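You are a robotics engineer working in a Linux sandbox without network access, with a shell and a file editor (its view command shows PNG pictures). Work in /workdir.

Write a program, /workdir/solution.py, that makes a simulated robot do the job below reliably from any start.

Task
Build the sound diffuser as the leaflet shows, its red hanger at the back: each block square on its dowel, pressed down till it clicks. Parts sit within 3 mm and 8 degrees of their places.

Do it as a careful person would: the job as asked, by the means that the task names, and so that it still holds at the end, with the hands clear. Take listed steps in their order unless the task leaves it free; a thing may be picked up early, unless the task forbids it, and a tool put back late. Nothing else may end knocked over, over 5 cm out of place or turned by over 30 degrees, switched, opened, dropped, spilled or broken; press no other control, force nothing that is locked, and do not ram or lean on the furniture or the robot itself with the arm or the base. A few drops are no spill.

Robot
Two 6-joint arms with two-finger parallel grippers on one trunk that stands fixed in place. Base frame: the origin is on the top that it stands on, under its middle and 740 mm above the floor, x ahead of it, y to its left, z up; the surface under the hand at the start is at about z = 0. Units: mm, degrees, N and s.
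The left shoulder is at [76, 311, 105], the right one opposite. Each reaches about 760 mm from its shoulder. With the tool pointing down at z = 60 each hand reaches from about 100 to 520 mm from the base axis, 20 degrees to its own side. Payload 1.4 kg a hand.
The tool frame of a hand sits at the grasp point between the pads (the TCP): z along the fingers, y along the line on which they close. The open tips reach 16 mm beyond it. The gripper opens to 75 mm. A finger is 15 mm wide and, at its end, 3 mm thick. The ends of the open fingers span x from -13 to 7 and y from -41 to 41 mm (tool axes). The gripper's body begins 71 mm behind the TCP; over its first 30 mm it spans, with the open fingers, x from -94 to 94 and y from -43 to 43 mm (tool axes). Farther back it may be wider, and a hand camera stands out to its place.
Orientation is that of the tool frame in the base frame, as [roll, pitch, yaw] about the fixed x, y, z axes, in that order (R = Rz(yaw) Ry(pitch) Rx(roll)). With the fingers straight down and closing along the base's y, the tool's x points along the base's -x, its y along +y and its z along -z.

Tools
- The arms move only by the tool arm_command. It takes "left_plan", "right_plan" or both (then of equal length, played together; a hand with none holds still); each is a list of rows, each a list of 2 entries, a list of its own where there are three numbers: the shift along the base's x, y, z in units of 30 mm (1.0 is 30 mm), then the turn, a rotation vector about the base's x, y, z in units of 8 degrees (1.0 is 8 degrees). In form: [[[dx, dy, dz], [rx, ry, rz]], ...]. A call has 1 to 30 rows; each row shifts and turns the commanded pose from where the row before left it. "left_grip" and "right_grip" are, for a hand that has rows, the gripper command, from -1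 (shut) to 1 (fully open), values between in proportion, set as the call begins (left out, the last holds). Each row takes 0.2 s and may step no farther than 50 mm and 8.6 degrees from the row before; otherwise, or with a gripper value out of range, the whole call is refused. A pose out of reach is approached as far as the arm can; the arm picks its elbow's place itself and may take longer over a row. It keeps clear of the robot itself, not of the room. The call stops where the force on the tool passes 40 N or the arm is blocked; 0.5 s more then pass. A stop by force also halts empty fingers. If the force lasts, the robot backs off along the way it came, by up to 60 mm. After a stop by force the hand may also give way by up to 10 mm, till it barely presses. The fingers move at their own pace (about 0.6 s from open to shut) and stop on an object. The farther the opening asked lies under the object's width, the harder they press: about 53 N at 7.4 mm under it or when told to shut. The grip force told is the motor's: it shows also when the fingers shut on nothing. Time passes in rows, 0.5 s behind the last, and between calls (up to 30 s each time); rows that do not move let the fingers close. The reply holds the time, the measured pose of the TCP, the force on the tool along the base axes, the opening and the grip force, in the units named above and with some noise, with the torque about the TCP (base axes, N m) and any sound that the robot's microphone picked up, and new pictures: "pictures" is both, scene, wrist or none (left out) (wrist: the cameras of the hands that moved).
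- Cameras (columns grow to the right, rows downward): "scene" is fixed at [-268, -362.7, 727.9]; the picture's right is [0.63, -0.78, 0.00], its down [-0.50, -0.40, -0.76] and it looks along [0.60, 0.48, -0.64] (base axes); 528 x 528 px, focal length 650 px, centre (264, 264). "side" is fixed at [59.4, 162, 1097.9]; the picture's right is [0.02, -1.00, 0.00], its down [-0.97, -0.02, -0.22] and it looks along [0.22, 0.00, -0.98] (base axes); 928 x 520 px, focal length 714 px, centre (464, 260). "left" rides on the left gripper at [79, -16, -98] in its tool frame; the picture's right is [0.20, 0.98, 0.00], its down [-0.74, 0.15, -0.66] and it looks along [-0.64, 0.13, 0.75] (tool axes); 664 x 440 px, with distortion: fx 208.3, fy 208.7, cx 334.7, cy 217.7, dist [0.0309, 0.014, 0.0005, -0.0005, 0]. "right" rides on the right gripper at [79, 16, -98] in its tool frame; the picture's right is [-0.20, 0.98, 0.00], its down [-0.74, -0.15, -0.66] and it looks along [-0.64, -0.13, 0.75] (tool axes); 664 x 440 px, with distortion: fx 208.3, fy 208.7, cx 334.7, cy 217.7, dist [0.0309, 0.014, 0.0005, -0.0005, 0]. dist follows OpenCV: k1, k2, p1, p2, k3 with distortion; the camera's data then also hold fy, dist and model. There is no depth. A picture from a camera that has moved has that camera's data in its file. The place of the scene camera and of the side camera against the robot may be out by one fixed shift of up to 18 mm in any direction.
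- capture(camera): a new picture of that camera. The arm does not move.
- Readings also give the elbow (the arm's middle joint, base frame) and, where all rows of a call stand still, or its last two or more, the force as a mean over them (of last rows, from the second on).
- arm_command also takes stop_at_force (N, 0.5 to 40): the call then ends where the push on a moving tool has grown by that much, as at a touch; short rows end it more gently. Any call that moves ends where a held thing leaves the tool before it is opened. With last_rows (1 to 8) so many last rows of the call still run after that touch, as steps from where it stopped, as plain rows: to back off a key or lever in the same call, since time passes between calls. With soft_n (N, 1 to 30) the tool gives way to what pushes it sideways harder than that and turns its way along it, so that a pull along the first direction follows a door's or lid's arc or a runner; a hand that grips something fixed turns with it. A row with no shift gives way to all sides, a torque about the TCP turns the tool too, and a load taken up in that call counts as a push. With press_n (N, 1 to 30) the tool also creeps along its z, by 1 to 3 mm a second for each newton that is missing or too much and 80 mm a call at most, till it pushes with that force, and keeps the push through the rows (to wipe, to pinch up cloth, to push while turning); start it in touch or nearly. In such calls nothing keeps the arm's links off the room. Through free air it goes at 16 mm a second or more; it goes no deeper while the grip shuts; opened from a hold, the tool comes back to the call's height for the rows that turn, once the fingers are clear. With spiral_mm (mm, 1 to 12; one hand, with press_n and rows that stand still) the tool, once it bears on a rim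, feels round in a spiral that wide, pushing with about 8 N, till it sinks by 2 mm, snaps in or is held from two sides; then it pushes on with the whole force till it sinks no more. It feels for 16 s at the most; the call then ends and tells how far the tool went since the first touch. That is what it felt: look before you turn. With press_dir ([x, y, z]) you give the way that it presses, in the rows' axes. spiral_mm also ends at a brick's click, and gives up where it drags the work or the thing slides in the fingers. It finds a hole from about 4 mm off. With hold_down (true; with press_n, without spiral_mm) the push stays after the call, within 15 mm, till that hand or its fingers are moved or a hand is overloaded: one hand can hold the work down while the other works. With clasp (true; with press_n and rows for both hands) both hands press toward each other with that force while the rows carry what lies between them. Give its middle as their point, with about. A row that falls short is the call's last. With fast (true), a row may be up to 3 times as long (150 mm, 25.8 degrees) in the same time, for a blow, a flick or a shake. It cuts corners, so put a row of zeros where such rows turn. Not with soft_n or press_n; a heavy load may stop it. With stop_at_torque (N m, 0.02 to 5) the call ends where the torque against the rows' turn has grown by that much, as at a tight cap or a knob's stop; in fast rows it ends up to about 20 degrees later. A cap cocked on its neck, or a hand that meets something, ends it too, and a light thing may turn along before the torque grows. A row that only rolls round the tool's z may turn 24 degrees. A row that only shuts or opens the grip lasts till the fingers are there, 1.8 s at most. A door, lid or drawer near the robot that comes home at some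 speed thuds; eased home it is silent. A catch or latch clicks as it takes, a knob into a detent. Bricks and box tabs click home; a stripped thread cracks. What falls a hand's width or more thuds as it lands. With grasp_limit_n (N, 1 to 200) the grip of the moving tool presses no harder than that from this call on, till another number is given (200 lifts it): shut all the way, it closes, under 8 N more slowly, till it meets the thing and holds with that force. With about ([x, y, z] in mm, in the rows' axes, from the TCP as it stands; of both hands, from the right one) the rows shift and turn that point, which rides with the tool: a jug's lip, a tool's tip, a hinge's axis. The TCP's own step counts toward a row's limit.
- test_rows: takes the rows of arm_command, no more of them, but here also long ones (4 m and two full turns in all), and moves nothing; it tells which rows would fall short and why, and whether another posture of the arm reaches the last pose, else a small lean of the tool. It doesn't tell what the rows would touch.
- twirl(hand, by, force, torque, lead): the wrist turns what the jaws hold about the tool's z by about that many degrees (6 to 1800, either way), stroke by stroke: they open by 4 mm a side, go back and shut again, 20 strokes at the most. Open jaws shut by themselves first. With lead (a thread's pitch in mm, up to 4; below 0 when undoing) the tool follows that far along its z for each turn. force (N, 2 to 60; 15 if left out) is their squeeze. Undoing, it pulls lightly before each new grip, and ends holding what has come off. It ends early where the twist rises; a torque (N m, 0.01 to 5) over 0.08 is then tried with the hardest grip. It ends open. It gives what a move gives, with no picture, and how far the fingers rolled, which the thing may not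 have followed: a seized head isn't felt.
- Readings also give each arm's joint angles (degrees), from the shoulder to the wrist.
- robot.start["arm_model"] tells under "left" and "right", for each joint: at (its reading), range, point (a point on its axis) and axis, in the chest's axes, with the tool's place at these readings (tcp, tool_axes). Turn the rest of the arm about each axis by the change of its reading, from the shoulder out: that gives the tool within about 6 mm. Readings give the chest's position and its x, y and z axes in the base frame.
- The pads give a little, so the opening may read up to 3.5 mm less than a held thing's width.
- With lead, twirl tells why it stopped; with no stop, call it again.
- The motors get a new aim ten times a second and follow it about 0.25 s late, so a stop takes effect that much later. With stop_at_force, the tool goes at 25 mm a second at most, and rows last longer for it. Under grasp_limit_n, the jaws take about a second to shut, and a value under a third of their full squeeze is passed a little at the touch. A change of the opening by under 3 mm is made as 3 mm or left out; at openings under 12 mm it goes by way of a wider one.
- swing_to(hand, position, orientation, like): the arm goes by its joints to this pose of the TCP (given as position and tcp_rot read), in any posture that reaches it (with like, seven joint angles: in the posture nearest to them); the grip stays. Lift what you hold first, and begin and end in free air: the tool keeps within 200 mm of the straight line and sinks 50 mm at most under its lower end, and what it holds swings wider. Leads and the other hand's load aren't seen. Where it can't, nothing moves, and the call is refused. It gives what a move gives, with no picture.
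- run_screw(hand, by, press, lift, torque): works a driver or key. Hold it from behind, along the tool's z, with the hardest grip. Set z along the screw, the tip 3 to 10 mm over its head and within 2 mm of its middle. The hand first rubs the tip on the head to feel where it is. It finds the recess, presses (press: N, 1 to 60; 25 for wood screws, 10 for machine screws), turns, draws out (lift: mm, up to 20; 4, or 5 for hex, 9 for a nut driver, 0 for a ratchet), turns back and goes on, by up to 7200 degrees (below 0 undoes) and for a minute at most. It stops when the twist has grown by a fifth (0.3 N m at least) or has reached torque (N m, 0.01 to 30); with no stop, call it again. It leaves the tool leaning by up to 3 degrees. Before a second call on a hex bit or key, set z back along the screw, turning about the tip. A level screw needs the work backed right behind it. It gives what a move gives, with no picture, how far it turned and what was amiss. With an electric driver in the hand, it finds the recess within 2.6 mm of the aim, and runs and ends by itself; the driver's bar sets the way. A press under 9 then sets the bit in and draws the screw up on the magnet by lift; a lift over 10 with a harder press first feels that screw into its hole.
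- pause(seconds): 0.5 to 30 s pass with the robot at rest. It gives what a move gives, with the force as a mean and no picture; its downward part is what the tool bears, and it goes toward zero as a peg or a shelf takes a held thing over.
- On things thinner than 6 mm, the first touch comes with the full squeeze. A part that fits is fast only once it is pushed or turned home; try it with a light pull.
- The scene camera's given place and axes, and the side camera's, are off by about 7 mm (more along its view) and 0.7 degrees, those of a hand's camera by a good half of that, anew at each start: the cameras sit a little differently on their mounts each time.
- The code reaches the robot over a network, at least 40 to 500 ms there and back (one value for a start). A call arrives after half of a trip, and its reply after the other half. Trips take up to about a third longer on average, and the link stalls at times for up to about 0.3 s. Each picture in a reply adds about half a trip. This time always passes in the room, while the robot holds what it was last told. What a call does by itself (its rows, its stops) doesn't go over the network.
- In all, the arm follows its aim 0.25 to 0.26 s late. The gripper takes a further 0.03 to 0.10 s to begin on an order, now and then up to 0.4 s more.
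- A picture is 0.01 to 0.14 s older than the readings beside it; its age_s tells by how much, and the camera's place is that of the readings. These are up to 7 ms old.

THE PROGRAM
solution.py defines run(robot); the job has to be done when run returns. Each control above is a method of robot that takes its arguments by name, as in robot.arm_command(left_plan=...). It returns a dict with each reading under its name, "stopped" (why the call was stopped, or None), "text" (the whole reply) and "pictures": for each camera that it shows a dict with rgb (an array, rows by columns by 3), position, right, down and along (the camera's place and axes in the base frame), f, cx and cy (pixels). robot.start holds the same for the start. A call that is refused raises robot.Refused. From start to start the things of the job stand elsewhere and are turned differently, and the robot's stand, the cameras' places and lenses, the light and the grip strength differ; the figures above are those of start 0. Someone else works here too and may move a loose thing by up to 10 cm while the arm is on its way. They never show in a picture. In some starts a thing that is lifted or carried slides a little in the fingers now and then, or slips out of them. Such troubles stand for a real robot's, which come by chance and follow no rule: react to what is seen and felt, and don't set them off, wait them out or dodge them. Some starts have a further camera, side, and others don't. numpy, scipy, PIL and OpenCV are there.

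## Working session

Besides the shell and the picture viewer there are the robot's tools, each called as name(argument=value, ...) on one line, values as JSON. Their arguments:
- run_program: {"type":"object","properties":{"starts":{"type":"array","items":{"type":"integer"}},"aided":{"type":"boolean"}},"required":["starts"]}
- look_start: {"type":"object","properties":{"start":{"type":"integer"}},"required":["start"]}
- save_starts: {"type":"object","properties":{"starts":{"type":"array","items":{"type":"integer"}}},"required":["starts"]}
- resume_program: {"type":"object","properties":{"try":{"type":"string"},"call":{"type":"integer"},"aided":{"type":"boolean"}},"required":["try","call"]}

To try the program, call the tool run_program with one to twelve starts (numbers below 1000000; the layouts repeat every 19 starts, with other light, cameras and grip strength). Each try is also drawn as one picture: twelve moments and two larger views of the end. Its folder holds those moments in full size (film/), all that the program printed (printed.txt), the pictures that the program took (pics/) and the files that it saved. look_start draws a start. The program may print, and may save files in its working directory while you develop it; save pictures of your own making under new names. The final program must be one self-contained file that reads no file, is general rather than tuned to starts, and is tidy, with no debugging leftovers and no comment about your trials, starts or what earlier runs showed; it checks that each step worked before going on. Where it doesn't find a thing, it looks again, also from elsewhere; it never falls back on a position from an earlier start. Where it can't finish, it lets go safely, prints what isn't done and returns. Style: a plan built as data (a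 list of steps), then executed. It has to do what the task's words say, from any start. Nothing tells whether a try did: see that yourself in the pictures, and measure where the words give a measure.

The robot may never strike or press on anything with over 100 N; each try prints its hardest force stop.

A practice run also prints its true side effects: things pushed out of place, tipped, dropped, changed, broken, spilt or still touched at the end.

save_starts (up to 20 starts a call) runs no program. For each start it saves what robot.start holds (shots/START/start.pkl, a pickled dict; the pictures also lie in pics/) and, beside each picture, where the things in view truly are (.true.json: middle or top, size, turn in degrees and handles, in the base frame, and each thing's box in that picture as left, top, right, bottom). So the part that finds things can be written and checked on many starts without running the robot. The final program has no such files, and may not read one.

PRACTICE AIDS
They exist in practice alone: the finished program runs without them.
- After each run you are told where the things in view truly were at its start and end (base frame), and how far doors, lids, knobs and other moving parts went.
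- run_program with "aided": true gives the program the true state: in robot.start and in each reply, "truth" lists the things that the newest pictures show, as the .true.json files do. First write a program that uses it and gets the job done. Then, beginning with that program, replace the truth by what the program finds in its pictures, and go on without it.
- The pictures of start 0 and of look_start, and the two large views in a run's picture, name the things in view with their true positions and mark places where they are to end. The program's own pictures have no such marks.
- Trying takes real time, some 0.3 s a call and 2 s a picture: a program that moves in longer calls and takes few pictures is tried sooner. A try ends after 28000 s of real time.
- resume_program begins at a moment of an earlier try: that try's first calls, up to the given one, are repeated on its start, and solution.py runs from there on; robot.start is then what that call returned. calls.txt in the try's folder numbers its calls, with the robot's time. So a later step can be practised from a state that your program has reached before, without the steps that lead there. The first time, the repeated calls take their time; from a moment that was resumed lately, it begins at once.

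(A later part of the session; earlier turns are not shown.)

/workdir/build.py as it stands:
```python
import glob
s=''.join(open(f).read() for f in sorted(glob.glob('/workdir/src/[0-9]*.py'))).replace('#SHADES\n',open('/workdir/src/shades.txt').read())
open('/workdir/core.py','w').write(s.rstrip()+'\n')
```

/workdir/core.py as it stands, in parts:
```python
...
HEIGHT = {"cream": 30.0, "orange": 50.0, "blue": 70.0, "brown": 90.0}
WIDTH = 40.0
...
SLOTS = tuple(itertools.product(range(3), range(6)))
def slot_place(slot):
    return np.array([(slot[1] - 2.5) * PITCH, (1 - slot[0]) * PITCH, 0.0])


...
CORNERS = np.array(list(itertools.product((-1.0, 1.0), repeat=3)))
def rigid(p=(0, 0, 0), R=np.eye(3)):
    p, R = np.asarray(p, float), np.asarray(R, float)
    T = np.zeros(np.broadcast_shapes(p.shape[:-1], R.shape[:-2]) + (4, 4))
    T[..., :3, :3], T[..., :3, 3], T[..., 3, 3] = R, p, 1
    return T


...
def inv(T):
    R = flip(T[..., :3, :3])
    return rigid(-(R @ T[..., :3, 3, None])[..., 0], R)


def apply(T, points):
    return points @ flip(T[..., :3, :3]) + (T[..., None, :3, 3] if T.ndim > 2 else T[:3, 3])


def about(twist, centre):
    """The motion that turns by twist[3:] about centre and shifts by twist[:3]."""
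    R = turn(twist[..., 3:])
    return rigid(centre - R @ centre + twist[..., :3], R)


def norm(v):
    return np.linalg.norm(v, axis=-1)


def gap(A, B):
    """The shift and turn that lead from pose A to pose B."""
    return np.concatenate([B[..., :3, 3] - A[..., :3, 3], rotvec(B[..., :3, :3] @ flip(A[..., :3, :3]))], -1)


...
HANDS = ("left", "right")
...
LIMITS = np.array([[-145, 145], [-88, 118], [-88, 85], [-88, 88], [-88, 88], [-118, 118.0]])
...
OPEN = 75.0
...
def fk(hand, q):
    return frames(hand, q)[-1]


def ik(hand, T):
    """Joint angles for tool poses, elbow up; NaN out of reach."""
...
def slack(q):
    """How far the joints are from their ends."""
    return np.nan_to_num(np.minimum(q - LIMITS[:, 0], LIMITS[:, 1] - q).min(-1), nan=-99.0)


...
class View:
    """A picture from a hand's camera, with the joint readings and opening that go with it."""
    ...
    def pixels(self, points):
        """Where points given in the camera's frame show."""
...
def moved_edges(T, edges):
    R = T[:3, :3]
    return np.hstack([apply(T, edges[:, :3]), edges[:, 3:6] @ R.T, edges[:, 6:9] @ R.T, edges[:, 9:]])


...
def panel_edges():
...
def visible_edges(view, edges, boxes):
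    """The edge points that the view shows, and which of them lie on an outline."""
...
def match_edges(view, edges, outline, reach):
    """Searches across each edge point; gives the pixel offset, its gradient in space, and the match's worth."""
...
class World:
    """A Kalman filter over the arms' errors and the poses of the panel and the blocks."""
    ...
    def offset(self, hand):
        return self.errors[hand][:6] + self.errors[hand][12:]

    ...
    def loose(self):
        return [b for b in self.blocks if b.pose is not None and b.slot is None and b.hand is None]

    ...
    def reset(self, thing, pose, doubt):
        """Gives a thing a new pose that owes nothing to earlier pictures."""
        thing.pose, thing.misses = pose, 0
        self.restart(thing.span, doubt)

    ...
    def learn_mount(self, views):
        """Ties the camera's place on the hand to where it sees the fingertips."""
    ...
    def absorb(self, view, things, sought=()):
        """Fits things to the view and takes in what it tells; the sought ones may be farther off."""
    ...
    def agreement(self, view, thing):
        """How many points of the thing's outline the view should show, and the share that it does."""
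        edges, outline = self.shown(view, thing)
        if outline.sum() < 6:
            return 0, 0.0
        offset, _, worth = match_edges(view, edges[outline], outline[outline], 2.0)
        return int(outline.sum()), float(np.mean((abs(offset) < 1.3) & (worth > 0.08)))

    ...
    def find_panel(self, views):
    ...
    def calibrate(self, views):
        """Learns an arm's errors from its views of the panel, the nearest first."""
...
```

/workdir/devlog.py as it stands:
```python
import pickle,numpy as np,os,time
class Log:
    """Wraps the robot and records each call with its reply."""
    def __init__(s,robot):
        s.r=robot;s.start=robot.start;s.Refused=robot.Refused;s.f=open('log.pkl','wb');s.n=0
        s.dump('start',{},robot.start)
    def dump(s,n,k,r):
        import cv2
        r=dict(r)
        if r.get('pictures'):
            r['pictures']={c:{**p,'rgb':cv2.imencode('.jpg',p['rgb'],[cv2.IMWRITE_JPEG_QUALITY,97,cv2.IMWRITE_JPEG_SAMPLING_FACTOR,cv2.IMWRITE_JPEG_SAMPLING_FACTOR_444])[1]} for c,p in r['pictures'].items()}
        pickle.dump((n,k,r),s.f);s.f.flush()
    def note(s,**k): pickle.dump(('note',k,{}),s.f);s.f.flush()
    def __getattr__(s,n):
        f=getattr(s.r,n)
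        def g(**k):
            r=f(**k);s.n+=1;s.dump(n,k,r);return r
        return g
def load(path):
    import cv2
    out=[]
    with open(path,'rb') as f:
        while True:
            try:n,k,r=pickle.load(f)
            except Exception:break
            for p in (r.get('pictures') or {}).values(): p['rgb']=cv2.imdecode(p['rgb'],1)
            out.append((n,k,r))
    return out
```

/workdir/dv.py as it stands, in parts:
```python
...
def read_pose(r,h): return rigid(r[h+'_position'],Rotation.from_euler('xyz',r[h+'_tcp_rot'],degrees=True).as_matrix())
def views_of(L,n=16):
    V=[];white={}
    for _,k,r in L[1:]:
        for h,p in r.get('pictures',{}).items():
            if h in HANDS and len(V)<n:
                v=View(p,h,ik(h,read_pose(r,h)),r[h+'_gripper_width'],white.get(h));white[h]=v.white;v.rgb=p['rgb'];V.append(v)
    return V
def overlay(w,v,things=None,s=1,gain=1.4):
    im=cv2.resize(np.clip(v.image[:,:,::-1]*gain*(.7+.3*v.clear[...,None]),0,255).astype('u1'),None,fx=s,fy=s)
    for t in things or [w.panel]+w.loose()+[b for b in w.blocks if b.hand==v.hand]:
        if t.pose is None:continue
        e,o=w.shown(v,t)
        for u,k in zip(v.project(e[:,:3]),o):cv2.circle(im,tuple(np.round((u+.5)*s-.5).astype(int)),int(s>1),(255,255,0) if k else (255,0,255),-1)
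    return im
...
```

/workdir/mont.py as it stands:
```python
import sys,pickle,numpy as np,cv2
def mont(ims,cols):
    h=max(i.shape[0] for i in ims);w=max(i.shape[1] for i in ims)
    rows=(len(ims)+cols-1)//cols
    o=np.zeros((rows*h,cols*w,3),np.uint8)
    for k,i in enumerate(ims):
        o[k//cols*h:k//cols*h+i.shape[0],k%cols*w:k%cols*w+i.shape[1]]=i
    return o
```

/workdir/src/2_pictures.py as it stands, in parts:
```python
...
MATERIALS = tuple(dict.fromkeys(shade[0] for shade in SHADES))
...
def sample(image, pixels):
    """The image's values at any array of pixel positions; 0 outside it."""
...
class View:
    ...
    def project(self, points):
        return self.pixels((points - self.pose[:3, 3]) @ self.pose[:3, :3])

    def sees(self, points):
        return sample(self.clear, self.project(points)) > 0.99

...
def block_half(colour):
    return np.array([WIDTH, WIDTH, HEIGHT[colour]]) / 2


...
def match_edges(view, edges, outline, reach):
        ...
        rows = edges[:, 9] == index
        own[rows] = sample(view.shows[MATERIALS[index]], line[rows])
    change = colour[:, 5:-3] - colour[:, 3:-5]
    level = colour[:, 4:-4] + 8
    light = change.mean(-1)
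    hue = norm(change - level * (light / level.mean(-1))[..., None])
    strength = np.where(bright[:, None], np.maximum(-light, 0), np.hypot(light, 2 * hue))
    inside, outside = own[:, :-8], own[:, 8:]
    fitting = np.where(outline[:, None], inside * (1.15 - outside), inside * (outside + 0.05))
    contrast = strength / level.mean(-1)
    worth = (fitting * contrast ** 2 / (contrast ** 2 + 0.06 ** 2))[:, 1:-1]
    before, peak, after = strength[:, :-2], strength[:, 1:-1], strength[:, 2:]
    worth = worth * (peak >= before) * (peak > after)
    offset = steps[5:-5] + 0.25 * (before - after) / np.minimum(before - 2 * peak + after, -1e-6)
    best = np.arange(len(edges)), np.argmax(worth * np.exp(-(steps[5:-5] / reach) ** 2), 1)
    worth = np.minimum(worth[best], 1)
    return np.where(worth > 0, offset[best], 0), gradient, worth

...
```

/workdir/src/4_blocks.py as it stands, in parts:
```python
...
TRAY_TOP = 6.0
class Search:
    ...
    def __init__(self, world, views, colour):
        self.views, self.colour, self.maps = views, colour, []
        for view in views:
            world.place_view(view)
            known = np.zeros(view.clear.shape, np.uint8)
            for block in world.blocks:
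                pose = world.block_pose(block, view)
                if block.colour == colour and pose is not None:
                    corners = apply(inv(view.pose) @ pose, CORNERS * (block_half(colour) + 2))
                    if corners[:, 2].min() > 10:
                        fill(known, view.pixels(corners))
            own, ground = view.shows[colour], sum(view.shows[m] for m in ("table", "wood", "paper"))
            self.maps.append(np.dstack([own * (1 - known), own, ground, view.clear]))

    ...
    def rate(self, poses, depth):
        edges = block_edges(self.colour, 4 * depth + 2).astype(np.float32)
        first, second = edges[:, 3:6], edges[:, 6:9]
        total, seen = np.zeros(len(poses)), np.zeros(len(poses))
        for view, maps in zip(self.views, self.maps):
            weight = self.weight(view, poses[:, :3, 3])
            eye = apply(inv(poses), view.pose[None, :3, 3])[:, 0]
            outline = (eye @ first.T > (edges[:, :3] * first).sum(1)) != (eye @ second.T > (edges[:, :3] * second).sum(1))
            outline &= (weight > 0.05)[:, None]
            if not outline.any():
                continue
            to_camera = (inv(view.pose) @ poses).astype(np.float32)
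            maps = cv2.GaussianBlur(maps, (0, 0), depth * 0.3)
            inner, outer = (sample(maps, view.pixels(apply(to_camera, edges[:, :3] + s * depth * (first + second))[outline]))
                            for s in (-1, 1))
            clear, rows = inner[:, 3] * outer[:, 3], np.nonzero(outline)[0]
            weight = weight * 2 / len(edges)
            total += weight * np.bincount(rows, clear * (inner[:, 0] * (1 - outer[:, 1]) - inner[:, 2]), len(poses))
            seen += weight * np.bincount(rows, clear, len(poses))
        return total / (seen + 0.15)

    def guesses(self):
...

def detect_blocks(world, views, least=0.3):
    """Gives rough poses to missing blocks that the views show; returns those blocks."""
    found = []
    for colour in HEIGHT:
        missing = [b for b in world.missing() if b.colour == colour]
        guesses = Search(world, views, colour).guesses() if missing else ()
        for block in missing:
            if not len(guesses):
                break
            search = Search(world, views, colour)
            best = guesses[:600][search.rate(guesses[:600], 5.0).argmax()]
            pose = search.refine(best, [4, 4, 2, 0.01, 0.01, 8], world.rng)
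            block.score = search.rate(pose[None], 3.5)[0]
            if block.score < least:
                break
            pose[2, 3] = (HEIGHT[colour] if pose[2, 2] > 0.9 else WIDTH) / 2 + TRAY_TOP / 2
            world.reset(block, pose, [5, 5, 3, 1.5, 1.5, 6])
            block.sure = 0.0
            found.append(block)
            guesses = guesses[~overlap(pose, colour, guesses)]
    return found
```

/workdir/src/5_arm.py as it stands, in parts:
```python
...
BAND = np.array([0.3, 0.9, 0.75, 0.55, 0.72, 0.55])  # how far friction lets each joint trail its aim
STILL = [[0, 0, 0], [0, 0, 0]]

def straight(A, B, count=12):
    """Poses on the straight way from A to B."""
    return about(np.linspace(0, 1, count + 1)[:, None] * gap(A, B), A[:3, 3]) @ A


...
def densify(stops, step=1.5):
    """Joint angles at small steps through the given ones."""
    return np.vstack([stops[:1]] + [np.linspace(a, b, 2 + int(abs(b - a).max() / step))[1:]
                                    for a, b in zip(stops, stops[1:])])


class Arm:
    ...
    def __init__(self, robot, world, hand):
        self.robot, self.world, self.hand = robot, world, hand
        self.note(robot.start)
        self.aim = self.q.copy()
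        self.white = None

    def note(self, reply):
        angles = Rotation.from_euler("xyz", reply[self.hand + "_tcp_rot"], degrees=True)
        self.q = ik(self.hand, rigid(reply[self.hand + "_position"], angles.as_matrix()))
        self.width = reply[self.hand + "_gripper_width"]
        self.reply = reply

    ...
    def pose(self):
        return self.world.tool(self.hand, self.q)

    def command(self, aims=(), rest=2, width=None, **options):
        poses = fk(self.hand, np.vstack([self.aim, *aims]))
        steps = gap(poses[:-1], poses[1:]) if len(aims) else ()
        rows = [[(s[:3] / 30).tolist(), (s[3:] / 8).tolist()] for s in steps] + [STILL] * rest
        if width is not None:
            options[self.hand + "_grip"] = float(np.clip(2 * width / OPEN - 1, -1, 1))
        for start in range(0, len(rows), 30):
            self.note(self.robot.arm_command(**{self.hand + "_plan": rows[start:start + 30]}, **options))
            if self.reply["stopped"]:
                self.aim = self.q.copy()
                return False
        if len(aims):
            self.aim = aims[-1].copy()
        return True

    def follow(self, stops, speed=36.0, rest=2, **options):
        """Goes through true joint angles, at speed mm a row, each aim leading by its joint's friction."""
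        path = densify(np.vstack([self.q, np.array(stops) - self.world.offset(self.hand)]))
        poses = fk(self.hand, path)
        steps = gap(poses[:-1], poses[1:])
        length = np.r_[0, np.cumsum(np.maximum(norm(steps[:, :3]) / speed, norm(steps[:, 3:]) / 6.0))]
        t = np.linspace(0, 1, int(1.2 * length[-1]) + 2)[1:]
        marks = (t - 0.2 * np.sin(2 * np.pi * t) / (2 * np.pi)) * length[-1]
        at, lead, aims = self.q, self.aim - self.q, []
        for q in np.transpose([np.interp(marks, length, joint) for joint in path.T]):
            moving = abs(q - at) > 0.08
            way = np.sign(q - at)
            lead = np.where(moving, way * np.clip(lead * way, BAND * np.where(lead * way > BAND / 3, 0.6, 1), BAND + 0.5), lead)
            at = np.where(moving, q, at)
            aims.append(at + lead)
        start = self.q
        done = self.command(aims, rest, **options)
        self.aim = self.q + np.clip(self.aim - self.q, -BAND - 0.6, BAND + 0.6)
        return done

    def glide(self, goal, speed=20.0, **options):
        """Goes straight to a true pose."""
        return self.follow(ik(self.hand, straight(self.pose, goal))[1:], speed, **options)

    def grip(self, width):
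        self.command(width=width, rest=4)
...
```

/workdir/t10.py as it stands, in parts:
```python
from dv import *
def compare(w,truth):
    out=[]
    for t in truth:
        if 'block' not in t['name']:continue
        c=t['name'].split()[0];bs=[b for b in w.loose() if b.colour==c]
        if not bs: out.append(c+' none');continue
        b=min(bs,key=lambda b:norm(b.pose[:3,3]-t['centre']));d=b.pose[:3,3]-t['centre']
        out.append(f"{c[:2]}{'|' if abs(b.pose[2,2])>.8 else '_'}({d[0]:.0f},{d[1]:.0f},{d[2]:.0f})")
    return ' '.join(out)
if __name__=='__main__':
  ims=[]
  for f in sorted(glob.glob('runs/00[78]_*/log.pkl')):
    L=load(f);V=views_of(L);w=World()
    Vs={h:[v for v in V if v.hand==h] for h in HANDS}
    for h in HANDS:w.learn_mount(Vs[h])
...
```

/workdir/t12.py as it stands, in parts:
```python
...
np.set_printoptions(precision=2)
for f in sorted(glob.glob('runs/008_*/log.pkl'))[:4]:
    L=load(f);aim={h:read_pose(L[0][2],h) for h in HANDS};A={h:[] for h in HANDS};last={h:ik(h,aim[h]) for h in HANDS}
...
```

```bash
cd /workdir
python3 - <<'E'
s=open('/workdir/src/5_arm.py').read()
a=s.index('    def command(');b=s.index('    def glide(')
s=s[:a]+'''    def command(self, aims=(), rest=2, width=None, **options):
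        """Sends rows through these aims; False if the call was stopped."""
        poses = fk(self.hand, np.vstack([self.aim, *aims]))
        steps = gap(poses[:-1], poses[1:]) if len(aims) else ()
        rows = [[(s[:3] / 30).tolist(), (s[3:] / 8).tolist()] for s in steps] + [STILL] * rest
        if width is not None:
            options[self.hand + "_grip"] = float(np.clip(2 * width / OPEN - 1, -1, 1))
        for start in range(0, len(rows), 30):
            self.note(self.robot.arm_command(**{self.hand + "_plan": rows[start:start + 30]}, **options))
            if self.reply["stopped"]:
                self.aim, self.counted = self.q.copy(), np.zeros(6, bool)
                return False
        if len(aims):
            self.aim = aims[-1].copy()
        return True

    def follow(self, stops, speed=36.0, rest=2, **options):
        """Goes through true joint angles, at speed mm a row, each aim leading by its joint's friction."""
        path = densify(np.vstack([self.q, np.array(stops) - self.world.offset(self.hand)]))
        if slack(path[-1]) < 0.5:
            raise Trouble("a pose is out of reach")
        poses = fk(self.hand, path)
        steps = gap(poses[:-1], poses[1:])
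        length = np.r_[0, np.cumsum(np.maximum(norm(steps[:, :3]) / speed, norm(steps[:, 3:]) / 6.0))]
        t = np.linspace(0, 1, int(1.2 * length[-1]) + 2)[1:]
        marks = (t - 0.2 * np.sin(2 * np.pi * t) / (2 * np.pi)) * length[-1]
        at, lead, run, aims = self.q, self.aim - self.q, np.zeros(6), []
        for q in np.transpose([np.interp(marks, length, joint) for joint in path.T]):
            step = np.where(abs(q - at) > 0.08, q - at, 0)
            run = np.where(run * step < 0, step, run + step)
            renew = (step != 0) & ((lead * np.sign(step) < BAND / 3) | (abs(run) > 1.5))
            at, lead = at + step, np.where(renew, np.sign(step) * BAND, lead)
            aims.append(np.clip(at + lead, LIMITS[:, 0] + 0.3, LIMITS[:, 1] - 0.3))
        if not self.command(aims, rest, **options):
            return False
        recount = ~self.counted & (abs(run) > 3)
        self.aim[recount] = (self.q + lead)[recount]
        self.counted |= recount
        return True

'''+s[b:]
s=s.replace("        self.aim = self.q.copy()\n        self.white","        self.aim, self.counted = self.q.copy(), np.ones(6, bool)\n        self.white")
s=s.replace('''def straight(''','''class Trouble(Exception):
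    """A step didn't work."""


def straight(''')
open('/workdir/src/5_arm.py','w').write(s)
s=open('/workdir/src/4_blocks.py').read()
s=s.replace('''            own, ground = view.shows[colour], sum(view.shows[m] for m in ("table", "wood", "paper"))
''','''            own = view.shows[colour]
            ground = view.shows["table"] + view.shows["paper"] + view.shows["wood"] * (0.3 if colour == "cream" else 1)
''')
s=s.replace('''        return total / (seen + 0.15)
''','''        return total / (seen + 0.15) - 0.15 * (self.colour == "cream") * (abs(poses[:, 2, 2]) < 0.7)
''')
s=s.replace('''            pose[2, 3] = (HEIGHT[colour] if pose[2, 2] > 0.9 else WIDTH) / 2 + TRAY_TOP / 2
            world.reset(block, pose, [5, 5, 3, 1.5, 1.5, 6])
''','''            level, doubt = support(views, pose, colour)
            pose[2, 3] = (HEIGHT[colour] if pose[2, 2] > 0.9 else WIDTH) / 2 + level
            world.reset(block, pose, [5, 5, doubt, doubt, doubt, 6])
''')
s=s.replace('''def detect_blocks(''','''def support(views, pose, colour):
    """The height of what a block rests on, the table or a tray, and the doubt of it."""
    around = apply(pose, CORNERS * (block_half(colour) + 4)) * (1, 1, 0)
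    table, wood = (sum(sample(v.shows[m], v.project(around)) * v.sees(around) * (norm(around - v.pose[:3, 3]) < 450)
                       for v in views) for m in ("table", "wood"))
    if (table > 2 * wood).all():
        return 0.0, 0.4
    if (wood > 2 * table).all():
        return TRAY_TOP, 0.7
    return TRAY_TOP / 2, 3.0


def detect_blocks(''')
open('/workdir/src/4_blocks.py','w').write(s)
s=open('/workdir/src/2_pictures.py').read()
s=s.replace('''    fitting = np.where(outline[:, None], inside * (1.15 - outside), inside * (outside + 0.05))
''','''    either = np.where(edges[:, 9, None] == MATERIALS.index("cream"), 0.5, 0.05)  # its shaded sides look like wood
    fitting = np.where(outline[:, None], inside * (1.15 - outside), inside * outside + either * (inside + outside))
''')
open('/workdir/src/2_pictures.py','w').write(s)
E
cat > t13.py <<'E'
from dv import *
from t10 import compare
ims=[]
for f in sorted(glob.glob('runs/00[78]_*/log.pkl')):
    L=load(f);V=views_of(L);w=World();t=time.time()
    Vs={h:[v for v in V if v.hand==h] for h in HANDS}
    for h in HANDS:w.learn_mount(Vs[h])
    ok=w.find_panel(Vs['left']);c=[w.calibrate(Vs[h]) for h in HANDS]
    found=detect_blocks(w,V)
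    print(f,len(found),' '.join(f'{b.colour[:2]}{b.score:.2f}/{w.cov[b.span,b.span][2,2]**.5:.1f}' for b in found))
    for v in sorted(V,key=lambda v:norm(v.pose[:2,3]-w.panel.pose[:2,3])):w.absorb(v,[w.panel]+w.loose())
    print('  ',compare(w,L[0][2]['truth']),round(time.time()-t))
    ag={b:[] for b in w.loose()}
    for v in V:
        w.absorb(v,[w.panel]+w.loose())
        for b in ag:ag[b].append(w.agreement(v,b))
    print('  ',' '.join(f'{b.colour[:2]}{sum(n*s for n,s in a)/sum(n for n,s in a):.2f}' for b,a in ag.items()))
    print('  ',compare(w,L[0][2]['truth']),round(time.time()-t))
E
python3 t13.py
```

```text
runs/007_start0/log.pkl 18 cr0.86/0.4 cr0.71/0.7 cr0.68/0.7 cr0.68/0.7 cr0.59/0.7 or0.83/0.7 or0.80/0.7 or0.86/0.7 or0.76/3.0 bl0.87/3.0 bl0.83/3.0 bl0.77/0.7 bl0.71/0.7 br0.70/0.7 br0.65/0.7 br0.63/0.7 br0.60/0.7 br0.40/0.7
   br|(7,-3,-3) br|(-4,-5,-2) br|(5,-3,-3) br|(-5,-4,-3) br|(2,-3,-2) bl_(-7,-4,-3) bl_(8,1,-5) bl|(-4,-3,-2) bl|(5,-3,-3) or|(-5,-3,-2) or_(3,-2,-3) or|(-7,-3,-2) or_(6,2,-5) cr|(-4,-2,-2) cr|(4,-1,-3) 9
   bl1.00 cr0.85 br0.99 or0.94 bl0.98 cr0.90 or0.87 br0.97 cr0.88 bl0.81 cr0.93 br0.91 br0.95 cr0.87 bl0.72 or0.95 br0.95 or0.76
   br|(7,-3,-4) br|(-4,-5,-3) br|(5,-3,-4) br|(-5,-5,-3) br|(3,-4,-3) bl_(-7,-5,-3) bl_(9,1,-5) bl|(-4,-4,-3) bl|(5,-3,-3) or|(-5,-4,-3) or_(4,-3,-3) or|(-7,-4,-2) or_(7,2,-5) cr|(-4,-2,-3) cr|(4,-1,-3) 12
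runs/008_start1/log.pkl 18 cr0.74/0.7 cr0.76/0.7 cr0.70/0.7 cr0.70/0.7 cr0.64/0.7 or0.94/0.7 or0.92/0.7 or0.92/0.7 or0.87/3.0 bl0.87/3.0 bl0.81/0.7 bl0.78/0.7 bl0.71/3.0 br0.77/0.7 br0.76/0.7 br0.64/0.7 br0.60/0.7 br0.61/0.7
   br|(-2,-1,-3) br|(-6,-3,-2) br|(-3,-1,-3) br|(-7,-3,-2) br|(-3,-1,-3) bl|(-8,-4,-2) bl_(-0,3,-6) bl|(-7,-2,-2) bl|(-2,-1,-4) or_(-8,-3,-1) or|(-3,-1,-3) or_(-9,-4,-1) or_(-2,1,-4) cr|(-8,-1,-2) cr|(-3,0,-3) 10
   bl0.99 cr0.93 br0.99 or0.99 bl0.88 cr0.94 or0.98 br0.99 cr0.84 bl0.75 cr0.88 br0.96 br0.97 cr0.87 bl0.72 or0.95 br0.95 or0.86
   br|(-1,-0,-4) br|(-6,-3,-3) br|(-2,-1,-4) br|(-6,-4,-2) br|(-3,-2,-4) bl|(-7,-5,-2) bl_(0,3,-6) bl|(-6,-3,-2) bl|(-2,-1,-4) or_(-7,-4,-2) or|(-3,-1,-3) or_(-9,-5,-2) or_(-2,1,-4) cr|(-7,-2,-3) cr|(-3,-0,-4) 12
runs/008_start14/log.pkl 18 cr0.85/3.0 cr0.75/0.7 cr0.69/0.7 cr0.72/0.7 cr0.65/0.7 or0.89/0.7 or0.85/0.7 or0.87/0.4 or0.68/3.0 bl0.92/0.4 bl0.79/0.7 bl0.80/0.7 bl0.81/0.7 br0.80/0.7 br0.81/0.7 br0.75/3.0 br0.70/0.7 br0.60/0.7
   br_(3,1,-3) br|(1,-1,-3) br_(2,-1,-2) br|(0,-1,-3) br|(11,-1,-6) bl|(1,-1,-3) bl_(2,1,-1) bl|(1,-1,-2) bl_(2,-1,-2) or|(0,-2,-3) or|(2,-1,-2) or_(1,-2,0) or_(2,3,5) cr|(1,-1,-2) cr|(2,-0,-2) 9
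   bl0.98 cr0.98 br0.96 or0.92 bl0.81 cr0.89 or0.96 br0.97 cr0.92 bl0.76 cr0.92 br0.90 br0.98 cr0.83 bl0.87 or0.82 br0.96 or0.39
   br_(4,1,-4) br|(1,-2,-3) br_(3,-1,-3) br|(1,-2,-4) br|(12,-1,-6) bl|(1,-2,-4) bl_(3,1,-2) bl|(1,-1,-3) bl_(3,-1,-3) or|(1,-2,-3) or|(2,-1,-2) or_(1,-2,-1) or_(3,4,5) cr|(1,-1,-3) cr|(2,-0,-2) 12
runs/008_start16/log.pkl 18 cr0.72/0.7 cr0.73/0.7 cr0.72/0.7 cr0.55/0.7 cr0.51/0.7 or0.89/0.7 or0.86/0.7 or0.86/0.7 or0.78/0.7 bl0.94/0.4 bl0.82/0.7 bl0.82/3.0 bl0.63/0.7 br0.72/0.7 br0.65/0.7 br0.68/0.7 br0.61/0.7 br0.58/0.7
   br_(-19,11,-2) br|(4,12,-3) br|(-16,12,-2) br|(8,12,-2) br|(-13,12,-2) bl_(13,6,-1) bl_(-22,13,-4) bl|(4,9,-2) bl_(-17,9,-2) or|(7,9,-2) or|(-13,9,-2) or|(11,9,-2) or_(-19,11,-6) cr|(4,8,-3) cr|(-17,6,-2) 9
   bl0.94 cr0.90 br0.97 or0.97 bl0.83 cr0.85 or0.98 br0.97 cr0.91 bl1.00 cr0.86 br0.93 br0.95 cr0.84 bl0.70 or0.70 br0.95 or0.94
   br_(-20,12,-3) br|(5,13,-3) br|(-17,13,-3) br|(9,13,-3) br|(-14,13,-3) bl_(14,6,-2) bl_(-23,14,-5) bl|(5,10,-3) bl_(-17,10,-3) or|(8,10,-2) or|(-14,10,-3) or|(12,9,-2) or_(-20,11,-5) cr|(5,7,-3) cr|(-17,6,-3) 11
runs/008_start4/log.pkl 18 cr0.76/0.7 cr0.81/0.7 cr0.69/0.7 cr0.67/0.7 cr0.70/0.7 or0.92/0.7 or0.88/0.7 or0.85/0.7 or0.76/3.0 bl0.89/3.0 bl0.80/0.7 bl0.80/0.7 bl0.69/0.7 br0.78/0.7 br0.73/3.0 br0.66/0.7 br0.70/0.7 br0.60/0.7
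   br_(-9,4,-3) br|(-10,1,-3) br|(-10,3,-3) br|(-10,1,-2) br|(-10,3,-3) bl_(-9,1,-3) bl_(-10,4,-3) bl|(-10,2,-2) bl|(-10,3,-3) or|(-10,1,-2) or|(-10,3,-3) or_(-11,0,-0) or|(-10,3,-2) cr|(-11,2,-2) cr|(-10,3,-3) 9
   bl0.96 cr0.93 br0.98 or0.98 bl0.81 cr0.86 or0.97 br0.93 cr0.90 bl0.96 cr0.93 br0.97 br0.98 cr0.85 bl0.70 or0.96 br0.93 or0.90
   br_(-9,4,-4) br|(-9,1,-3) br|(-9,3,-3) br|(-9,1,-3) br|(-9,3,-3) bl_(-8,0,-3) bl_(-10,4,-4) bl|(-9,2,-2) bl|(-10,3,-3) or|(-9,1,-2) or|(-10,3,-3) or_(-9,-0,-1) or|(-10,3,-3) cr|(-10,2,-3) cr|(-10,3,-3) 11
runs/008_start7/log.pkl 18 cr0.73/0.7 cr0.71/0.7 cr0.69/0.7 cr0.68/0.7 cr0.62/0.7 or0.89/0.7 or0.83/0.7 or0.71/3.0 or0.73/3.0 bl0.82/0.7 bl0.80/0.7 bl0.85/3.0 bl0.57/0.7 br0.67/0.7 br0.64/0.7 br0.66/0.7 br0.59/0.7 br0.44/0.7
   br|(-6,9,-2) br|(-2,9,-2) br_(-6,9,-3) br|(1,9,-3) br|(-6,9,-2) bl_(3,8,-4) bl_(-6,11,-4) bl_(-1,7,-3) bl_(-5,8,-3) or|(1,7,-2) or|(-5,8,-2) or_(2,6,4) or_(-7,10,-4) cr|(-1,7,-3) cr|(-6,7,-2) 9
   bl0.81 cr0.81 br0.84 or0.96 bl0.87 cr0.72 or0.98 br0.95 cr0.89 bl0.99 cr0.85 br0.93 br0.92 cr0.89 bl0.68 or0.84 br0.90 or0.60
   br|(-7,10,-3) br|(-0,9,-2) br_(-6,10,-4) br|(3,9,-3) br|(-6,10,-3) bl_(4,8,-4) bl_(-7,12,-5) bl_(-0,8,-3) bl_(-6,9,-3) or|(2,8,-2) or|(-5,8,-3) or_(4,5,2) or_(-8,11,-5) cr|(0,7,-3) cr|(-7,7,-3) 11
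```

```bash
cd /workdir && cat > t14.py <<'E'
from dv import *
def cap_views(L,h='left'):
    V={};white=None;last=L[0][2]
    for i,(n,k,r) in enumerate(L):
        if h+'_position' in r:last=r
        if n=='capture' and k['camera']==h:
            p=r['pictures'][h];v=View(p,h,ik(h,read_pose(last,h)),last[h+'_gripper_width'],white);white=v.white;v.rgb=p['rgb'];v.truth=r.get('truth');V[i]=v
    return V
if __name__=='__main__':
    L=load('runs/009_start0/log.pkl');V=cap_views(L);S=list(V.values())[:8];w=World()
    w.learn_mount(S);w.find_panel(S);w.calibrate(S)
    v=V[117];w.absorb(v,[w.panel]);w.absorb(v,[w.panel])
    pickle.dump((v.pose,w.panel.pose),open('tmp/p.pkl','wb'))
    cv2.imwrite('tmp/a.png',overlay(w,v,s=3)[:800])
E
python3 t14.py
```

```text
(no output)
```

View /workdir/tmp/a.png

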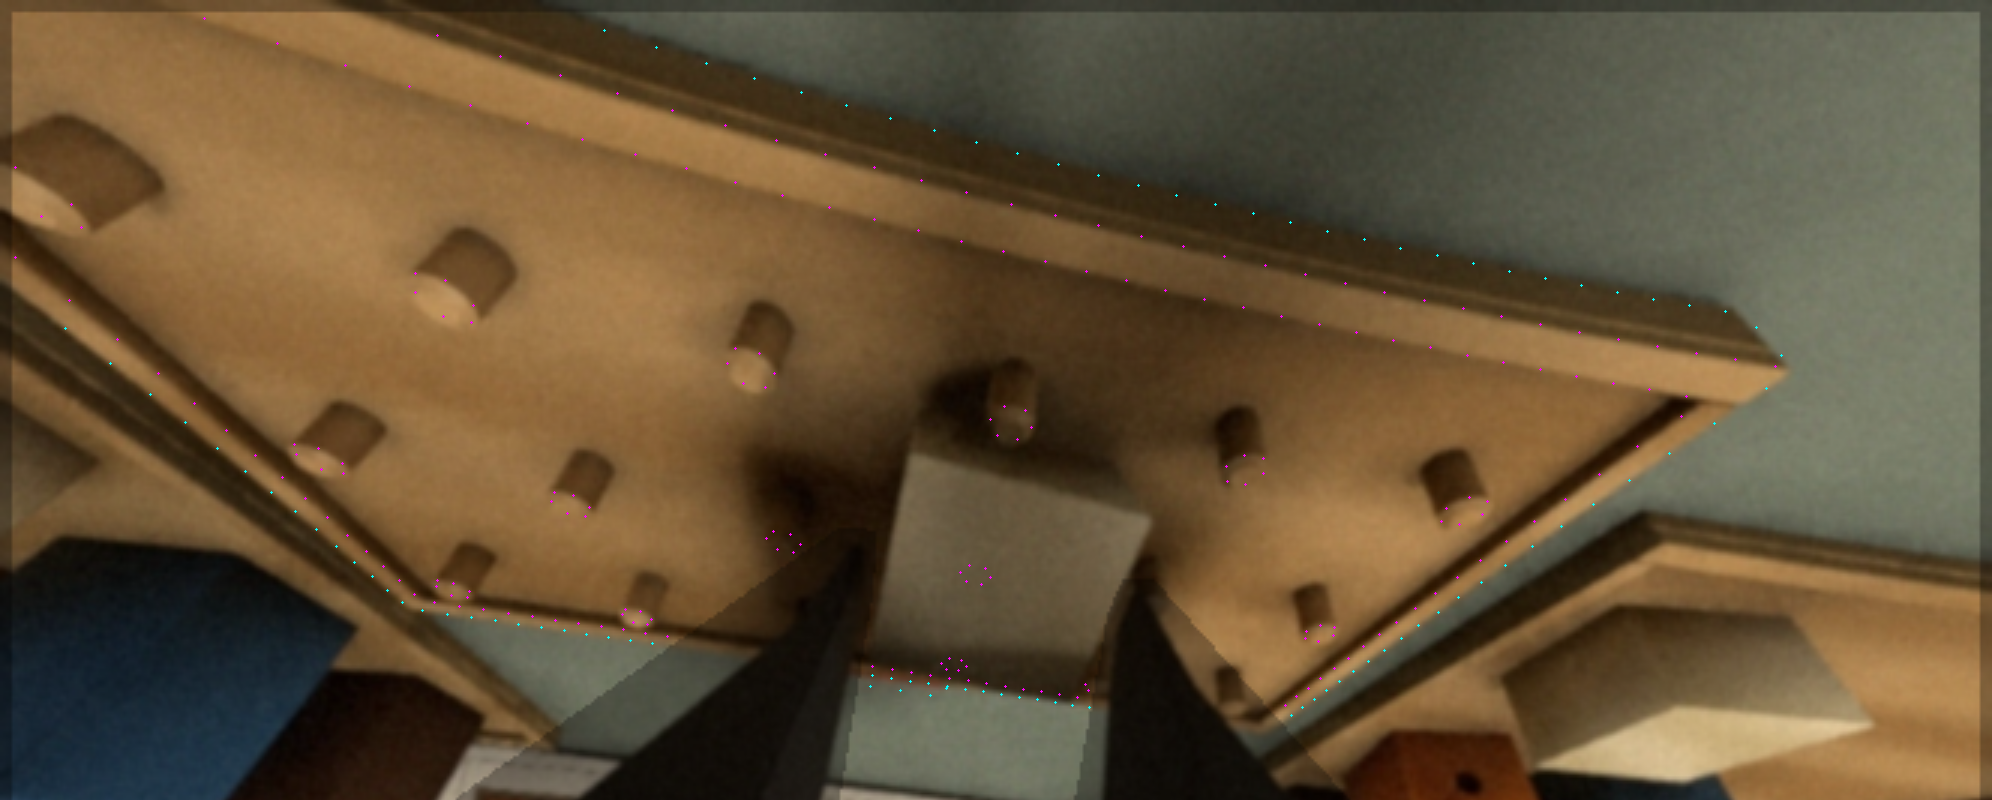

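```bash
cd /workdir && cat > t15.py <<'E'
from t14 import *
import core
from scipy.optimize import least_squares
L=load('runs/009_start0/log.pkl');V=cap_views(L);v=V[117];cam,P=pickle.load(open('tmp/p.pkl','rb'));v.pose=cam
C=inv(cam)@P
tops=[(445,302),(752,372),(1011,421),(1242,468),(1464,512),(318,460),(571,503),(1320,633),(452,592),(636,618)]
bases=[(479,256),(770,321),(1015,374),(1237,421),(1445,463)]
px=lambda a:(np.array(a)+.5)/3-.5
S=np.array([slot_place(s) for s in SLOTS]);U=v.pixels(apply(C,S+Z*21.5))
idx=[norm(U-px(t)).argmin() for t in tops];print([SLOTS[i] for i in idx])
def res(x):
    T=C@about(x[:6],np.zeros(3));rim,floor,hx,hy,bot=x[6:]
    pts=np.vstack([S[idx]+Z*28,S[idx[:5]]+Z*floor,[[-hx,-hy,rim],[-hx,-hy,bot],[-hx+6,-hy+6,rim],[hx,hy,rim],[-hx,hy,rim]]])
    return (v.pixels(apply(T,pts))-px(tops+bases+[(1786,372),(1718,298),(1703,401),(405,605),(1255,723)])).ravel()
r=least_squares(res,[0]*6+[17,12,133,70,0]);print(r.x,np.std(r.fun));print(r.fun.reshape(-1,2).T)
E
python3 t15.py
```

```text
[(2, 4), (2, 3), (2, 2), (2, 1), (2, 0), (1, 5), (1, 4), (1, 0), (0, 5), (0, 4)]
[  0.1  -0.4  -6.8  -0.9  -0.6  -0.2  20.5  15.7 132.8  69.7   1. ] 0.8731059106199217
[[-0.9 -0.1  0.4  1.1 -0.6 -0.7 -0.5 -0.8 -0.3  0.1  1.1  0.2  0.4  0.  -0.6  0.4  0.9 -2.   0.7  2.9]
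 [-0.2 -0.4  1.2  0.7 -0.6 -0.   0.5 -1.2 -1.2 -1.  -0.6  0.7  0.9  0.5 -0.3 -0.1 -0.7  0.   0.6  1.2]]
```

```bash
cd /workdir && sed -i 's/^FLOOR, RIM_TOP, RIM_WIDTH, DOWEL_TOP, DOWEL_RADIUS = .*/FLOOR, RIM_TOP, RIM_WIDTH, DOWEL_TOP, DOWEL_RADIUS = 16.0, 20.5, 6.0, 28.0, 3.7/' src/1_geometry.py && cat > t16.py <<'E'
from t14 import *
import core
items=[]
L=load('runs/009_start0/log.pkl');V=cap_views(L);S=list(V.values())[:8];w=World()
w.learn_mount(S);w.find_panel(S);w.calibrate(S)
for v in S[5:]+[V[117],V[89],V[107]]:
    w.absorb(v,[w.panel]);w.absorb(v,[w.panel]);items.append((v,w.panel.pose.copy()))
for f in sorted(glob.glob('runs/008_*/log.pkl')):
    S=views_of(load(f),8);w=World();w.learn_mount(S);w.find_panel(S);w.calibrate(S)
    for v in S[5:]:
        w.absorb(v,[w.panel]);items.append((v,w.panel.pose.copy()))
def model(p):
    core.PANEL_HALF=np.array(p[:2]);core.RIM_TOP,core.RIM_WIDTH,core.DOWEL_RADIUS,core.DOWEL_TOP=p[2:6];core.panel_edges.cache_clear()
    return core.panel_edges()
p=np.array([133,70,20.5,6,3.7,28.])
np.set_printoptions(precision=2)
for it in range(6):
    E=model(p);D=np.stack([(model(p+e*1e-3)[:,:3]-E[:,:3])*1e3 for e in np.eye(6)],-1)
    A=np.zeros((6,6));b=np.zeros(6);rs=[]
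    for n,(v,P) in enumerate(items):
      for rep in range(2):
        P=items[n][1]
        M=moved_edges(P,E);M=np.c_[M,np.arange(len(M))];M=M[M[:,9]==MATERIALS.index('wood')]
        e,o=visible_edges(v,M,[(P@rigid(Z*8),np.r_[p[:2],8])]);i=e[:,11].astype(int)
        off,g,wt=match_edges(v,e,o,2.5);wt=wt/(1+(off/.7)**2)
        c=P[:3,3];J=np.hstack([g,np.radians(np.cross(e[:,:3]-c,g))]);K=np.einsum('na,ab,nbk->nk',g,P[:3,:3],D[i])
        H=np.linalg.inv((J.T*wt)@J);items[n]=(v,about(H@(J.T*wt)@off,c)@P)
      K=K-J@H@(J.T*wt)@K;A+=(K.T*wt)@K;b+=(K.T*wt)@off;rs.append(np.sqrt((wt*off**2).sum()/wt.sum()))
    p+=np.linalg.solve(A,b)*1.5;print(p,np.mean(rs),np.sqrt(np.diag(np.linalg.inv(A)))*.5)
v,P=items[3];model(p);w.panel.pose=P
cv2.imwrite('tmp/a.png',overlay(w,v,s=3)[:800])
E
python3 t16.py
```

```text
[132.86  69.93  10.77   5.65   3.38  18.34] 0.33805931626885233 [0.05 0.03 0.42 0.02 0.02 0.42]Traceback (most recent call last):
  File "/workdir/t16.py", line 29, in <module>
    p+=np.linalg.solve(A,b)*1.5;print(p,np.mean(rs),np.sqrt(np.diag(np.linalg.inv(A)))*.5)
       ~~~~~~~~~~~~~~~^^^^^
    r = gufunc(a, b, signature=signature)
    raise LinAlgError("Singular matrix")
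numpy.linalg.LinAlgError: Singular matrix
```

```bash
cd /workdir && python3 - <<'E'
s=open('t16.py').read()
s=s.replace("      K=K-J@H@(J.T*wt)@K;","      low=E[i,2]<1;ws.append((off[low]/norm(g[low]),wt[low]))\n      K=K-J@H@(J.T*wt)@K;")
s=s.replace("b=np.zeros(6);rs=[]","b=np.zeros(6);rs=[];ws=[];A[5,5]=1e9")
s=s.replace("wt=wt/(1+(off/.7)**2)","w0=wt;wt=wt/(1+(off/.7)**2)*(E[i,2]>19)").replace("wt[low]))","w0[low]))")
s=s.replace("v,P=items[3]","print([(round(float(np.median(o[w>.1])),1),int((w>.1).sum()),len(w)) for o,w in ws if (w>.1).any()])\nv,P=items[3]")
open('t16.py','w').write(s)
E
python3 t16.py
```

```text
[132.85  69.96  20.44   5.69   3.38  28.  ] 0.3039657318492045 [0.05 0.03 0.05 0.02 0.02 0.  ]
[132.79  69.91  20.64   5.78   3.34  28.  ] 0.26943646231972174 [0.05 0.03 0.05 0.02 0.02 0.  ]
[132.74  69.89  20.67   5.74   3.32  28.  ] 0.26495982944015095 [0.05 0.03 0.05 0.02 0.02 0.  ]
[132.73  69.88  20.68   5.75   3.31  28.  ] 0.26359382919799185 [0.05 0.03 0.05 0.02 0.02 0.  ]
[132.71  69.87  20.69   5.75   3.31  28.  ] 0.2639677841623861 [0.05 0.03 0.05 0.02 0.02 0.  ]
[132.69  69.87  20.7    5.75   3.3   28.  ] 0.2634875005767442 [0.05 0.03 0.05 0.02 0.02 0.  ]
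[(-0.5, 23, 23), (-0.8, 44, 44), (-1.0, 1, 28), (-0.0, 35, 35), (-2.1, 26, 34), (-0.6, 36, 36), (-1.2, 44, 44), (-1.1, 26, 26), (-1.4, 44, 44), (-0.9, 35, 35), (-0.6, 44, 44)]
```

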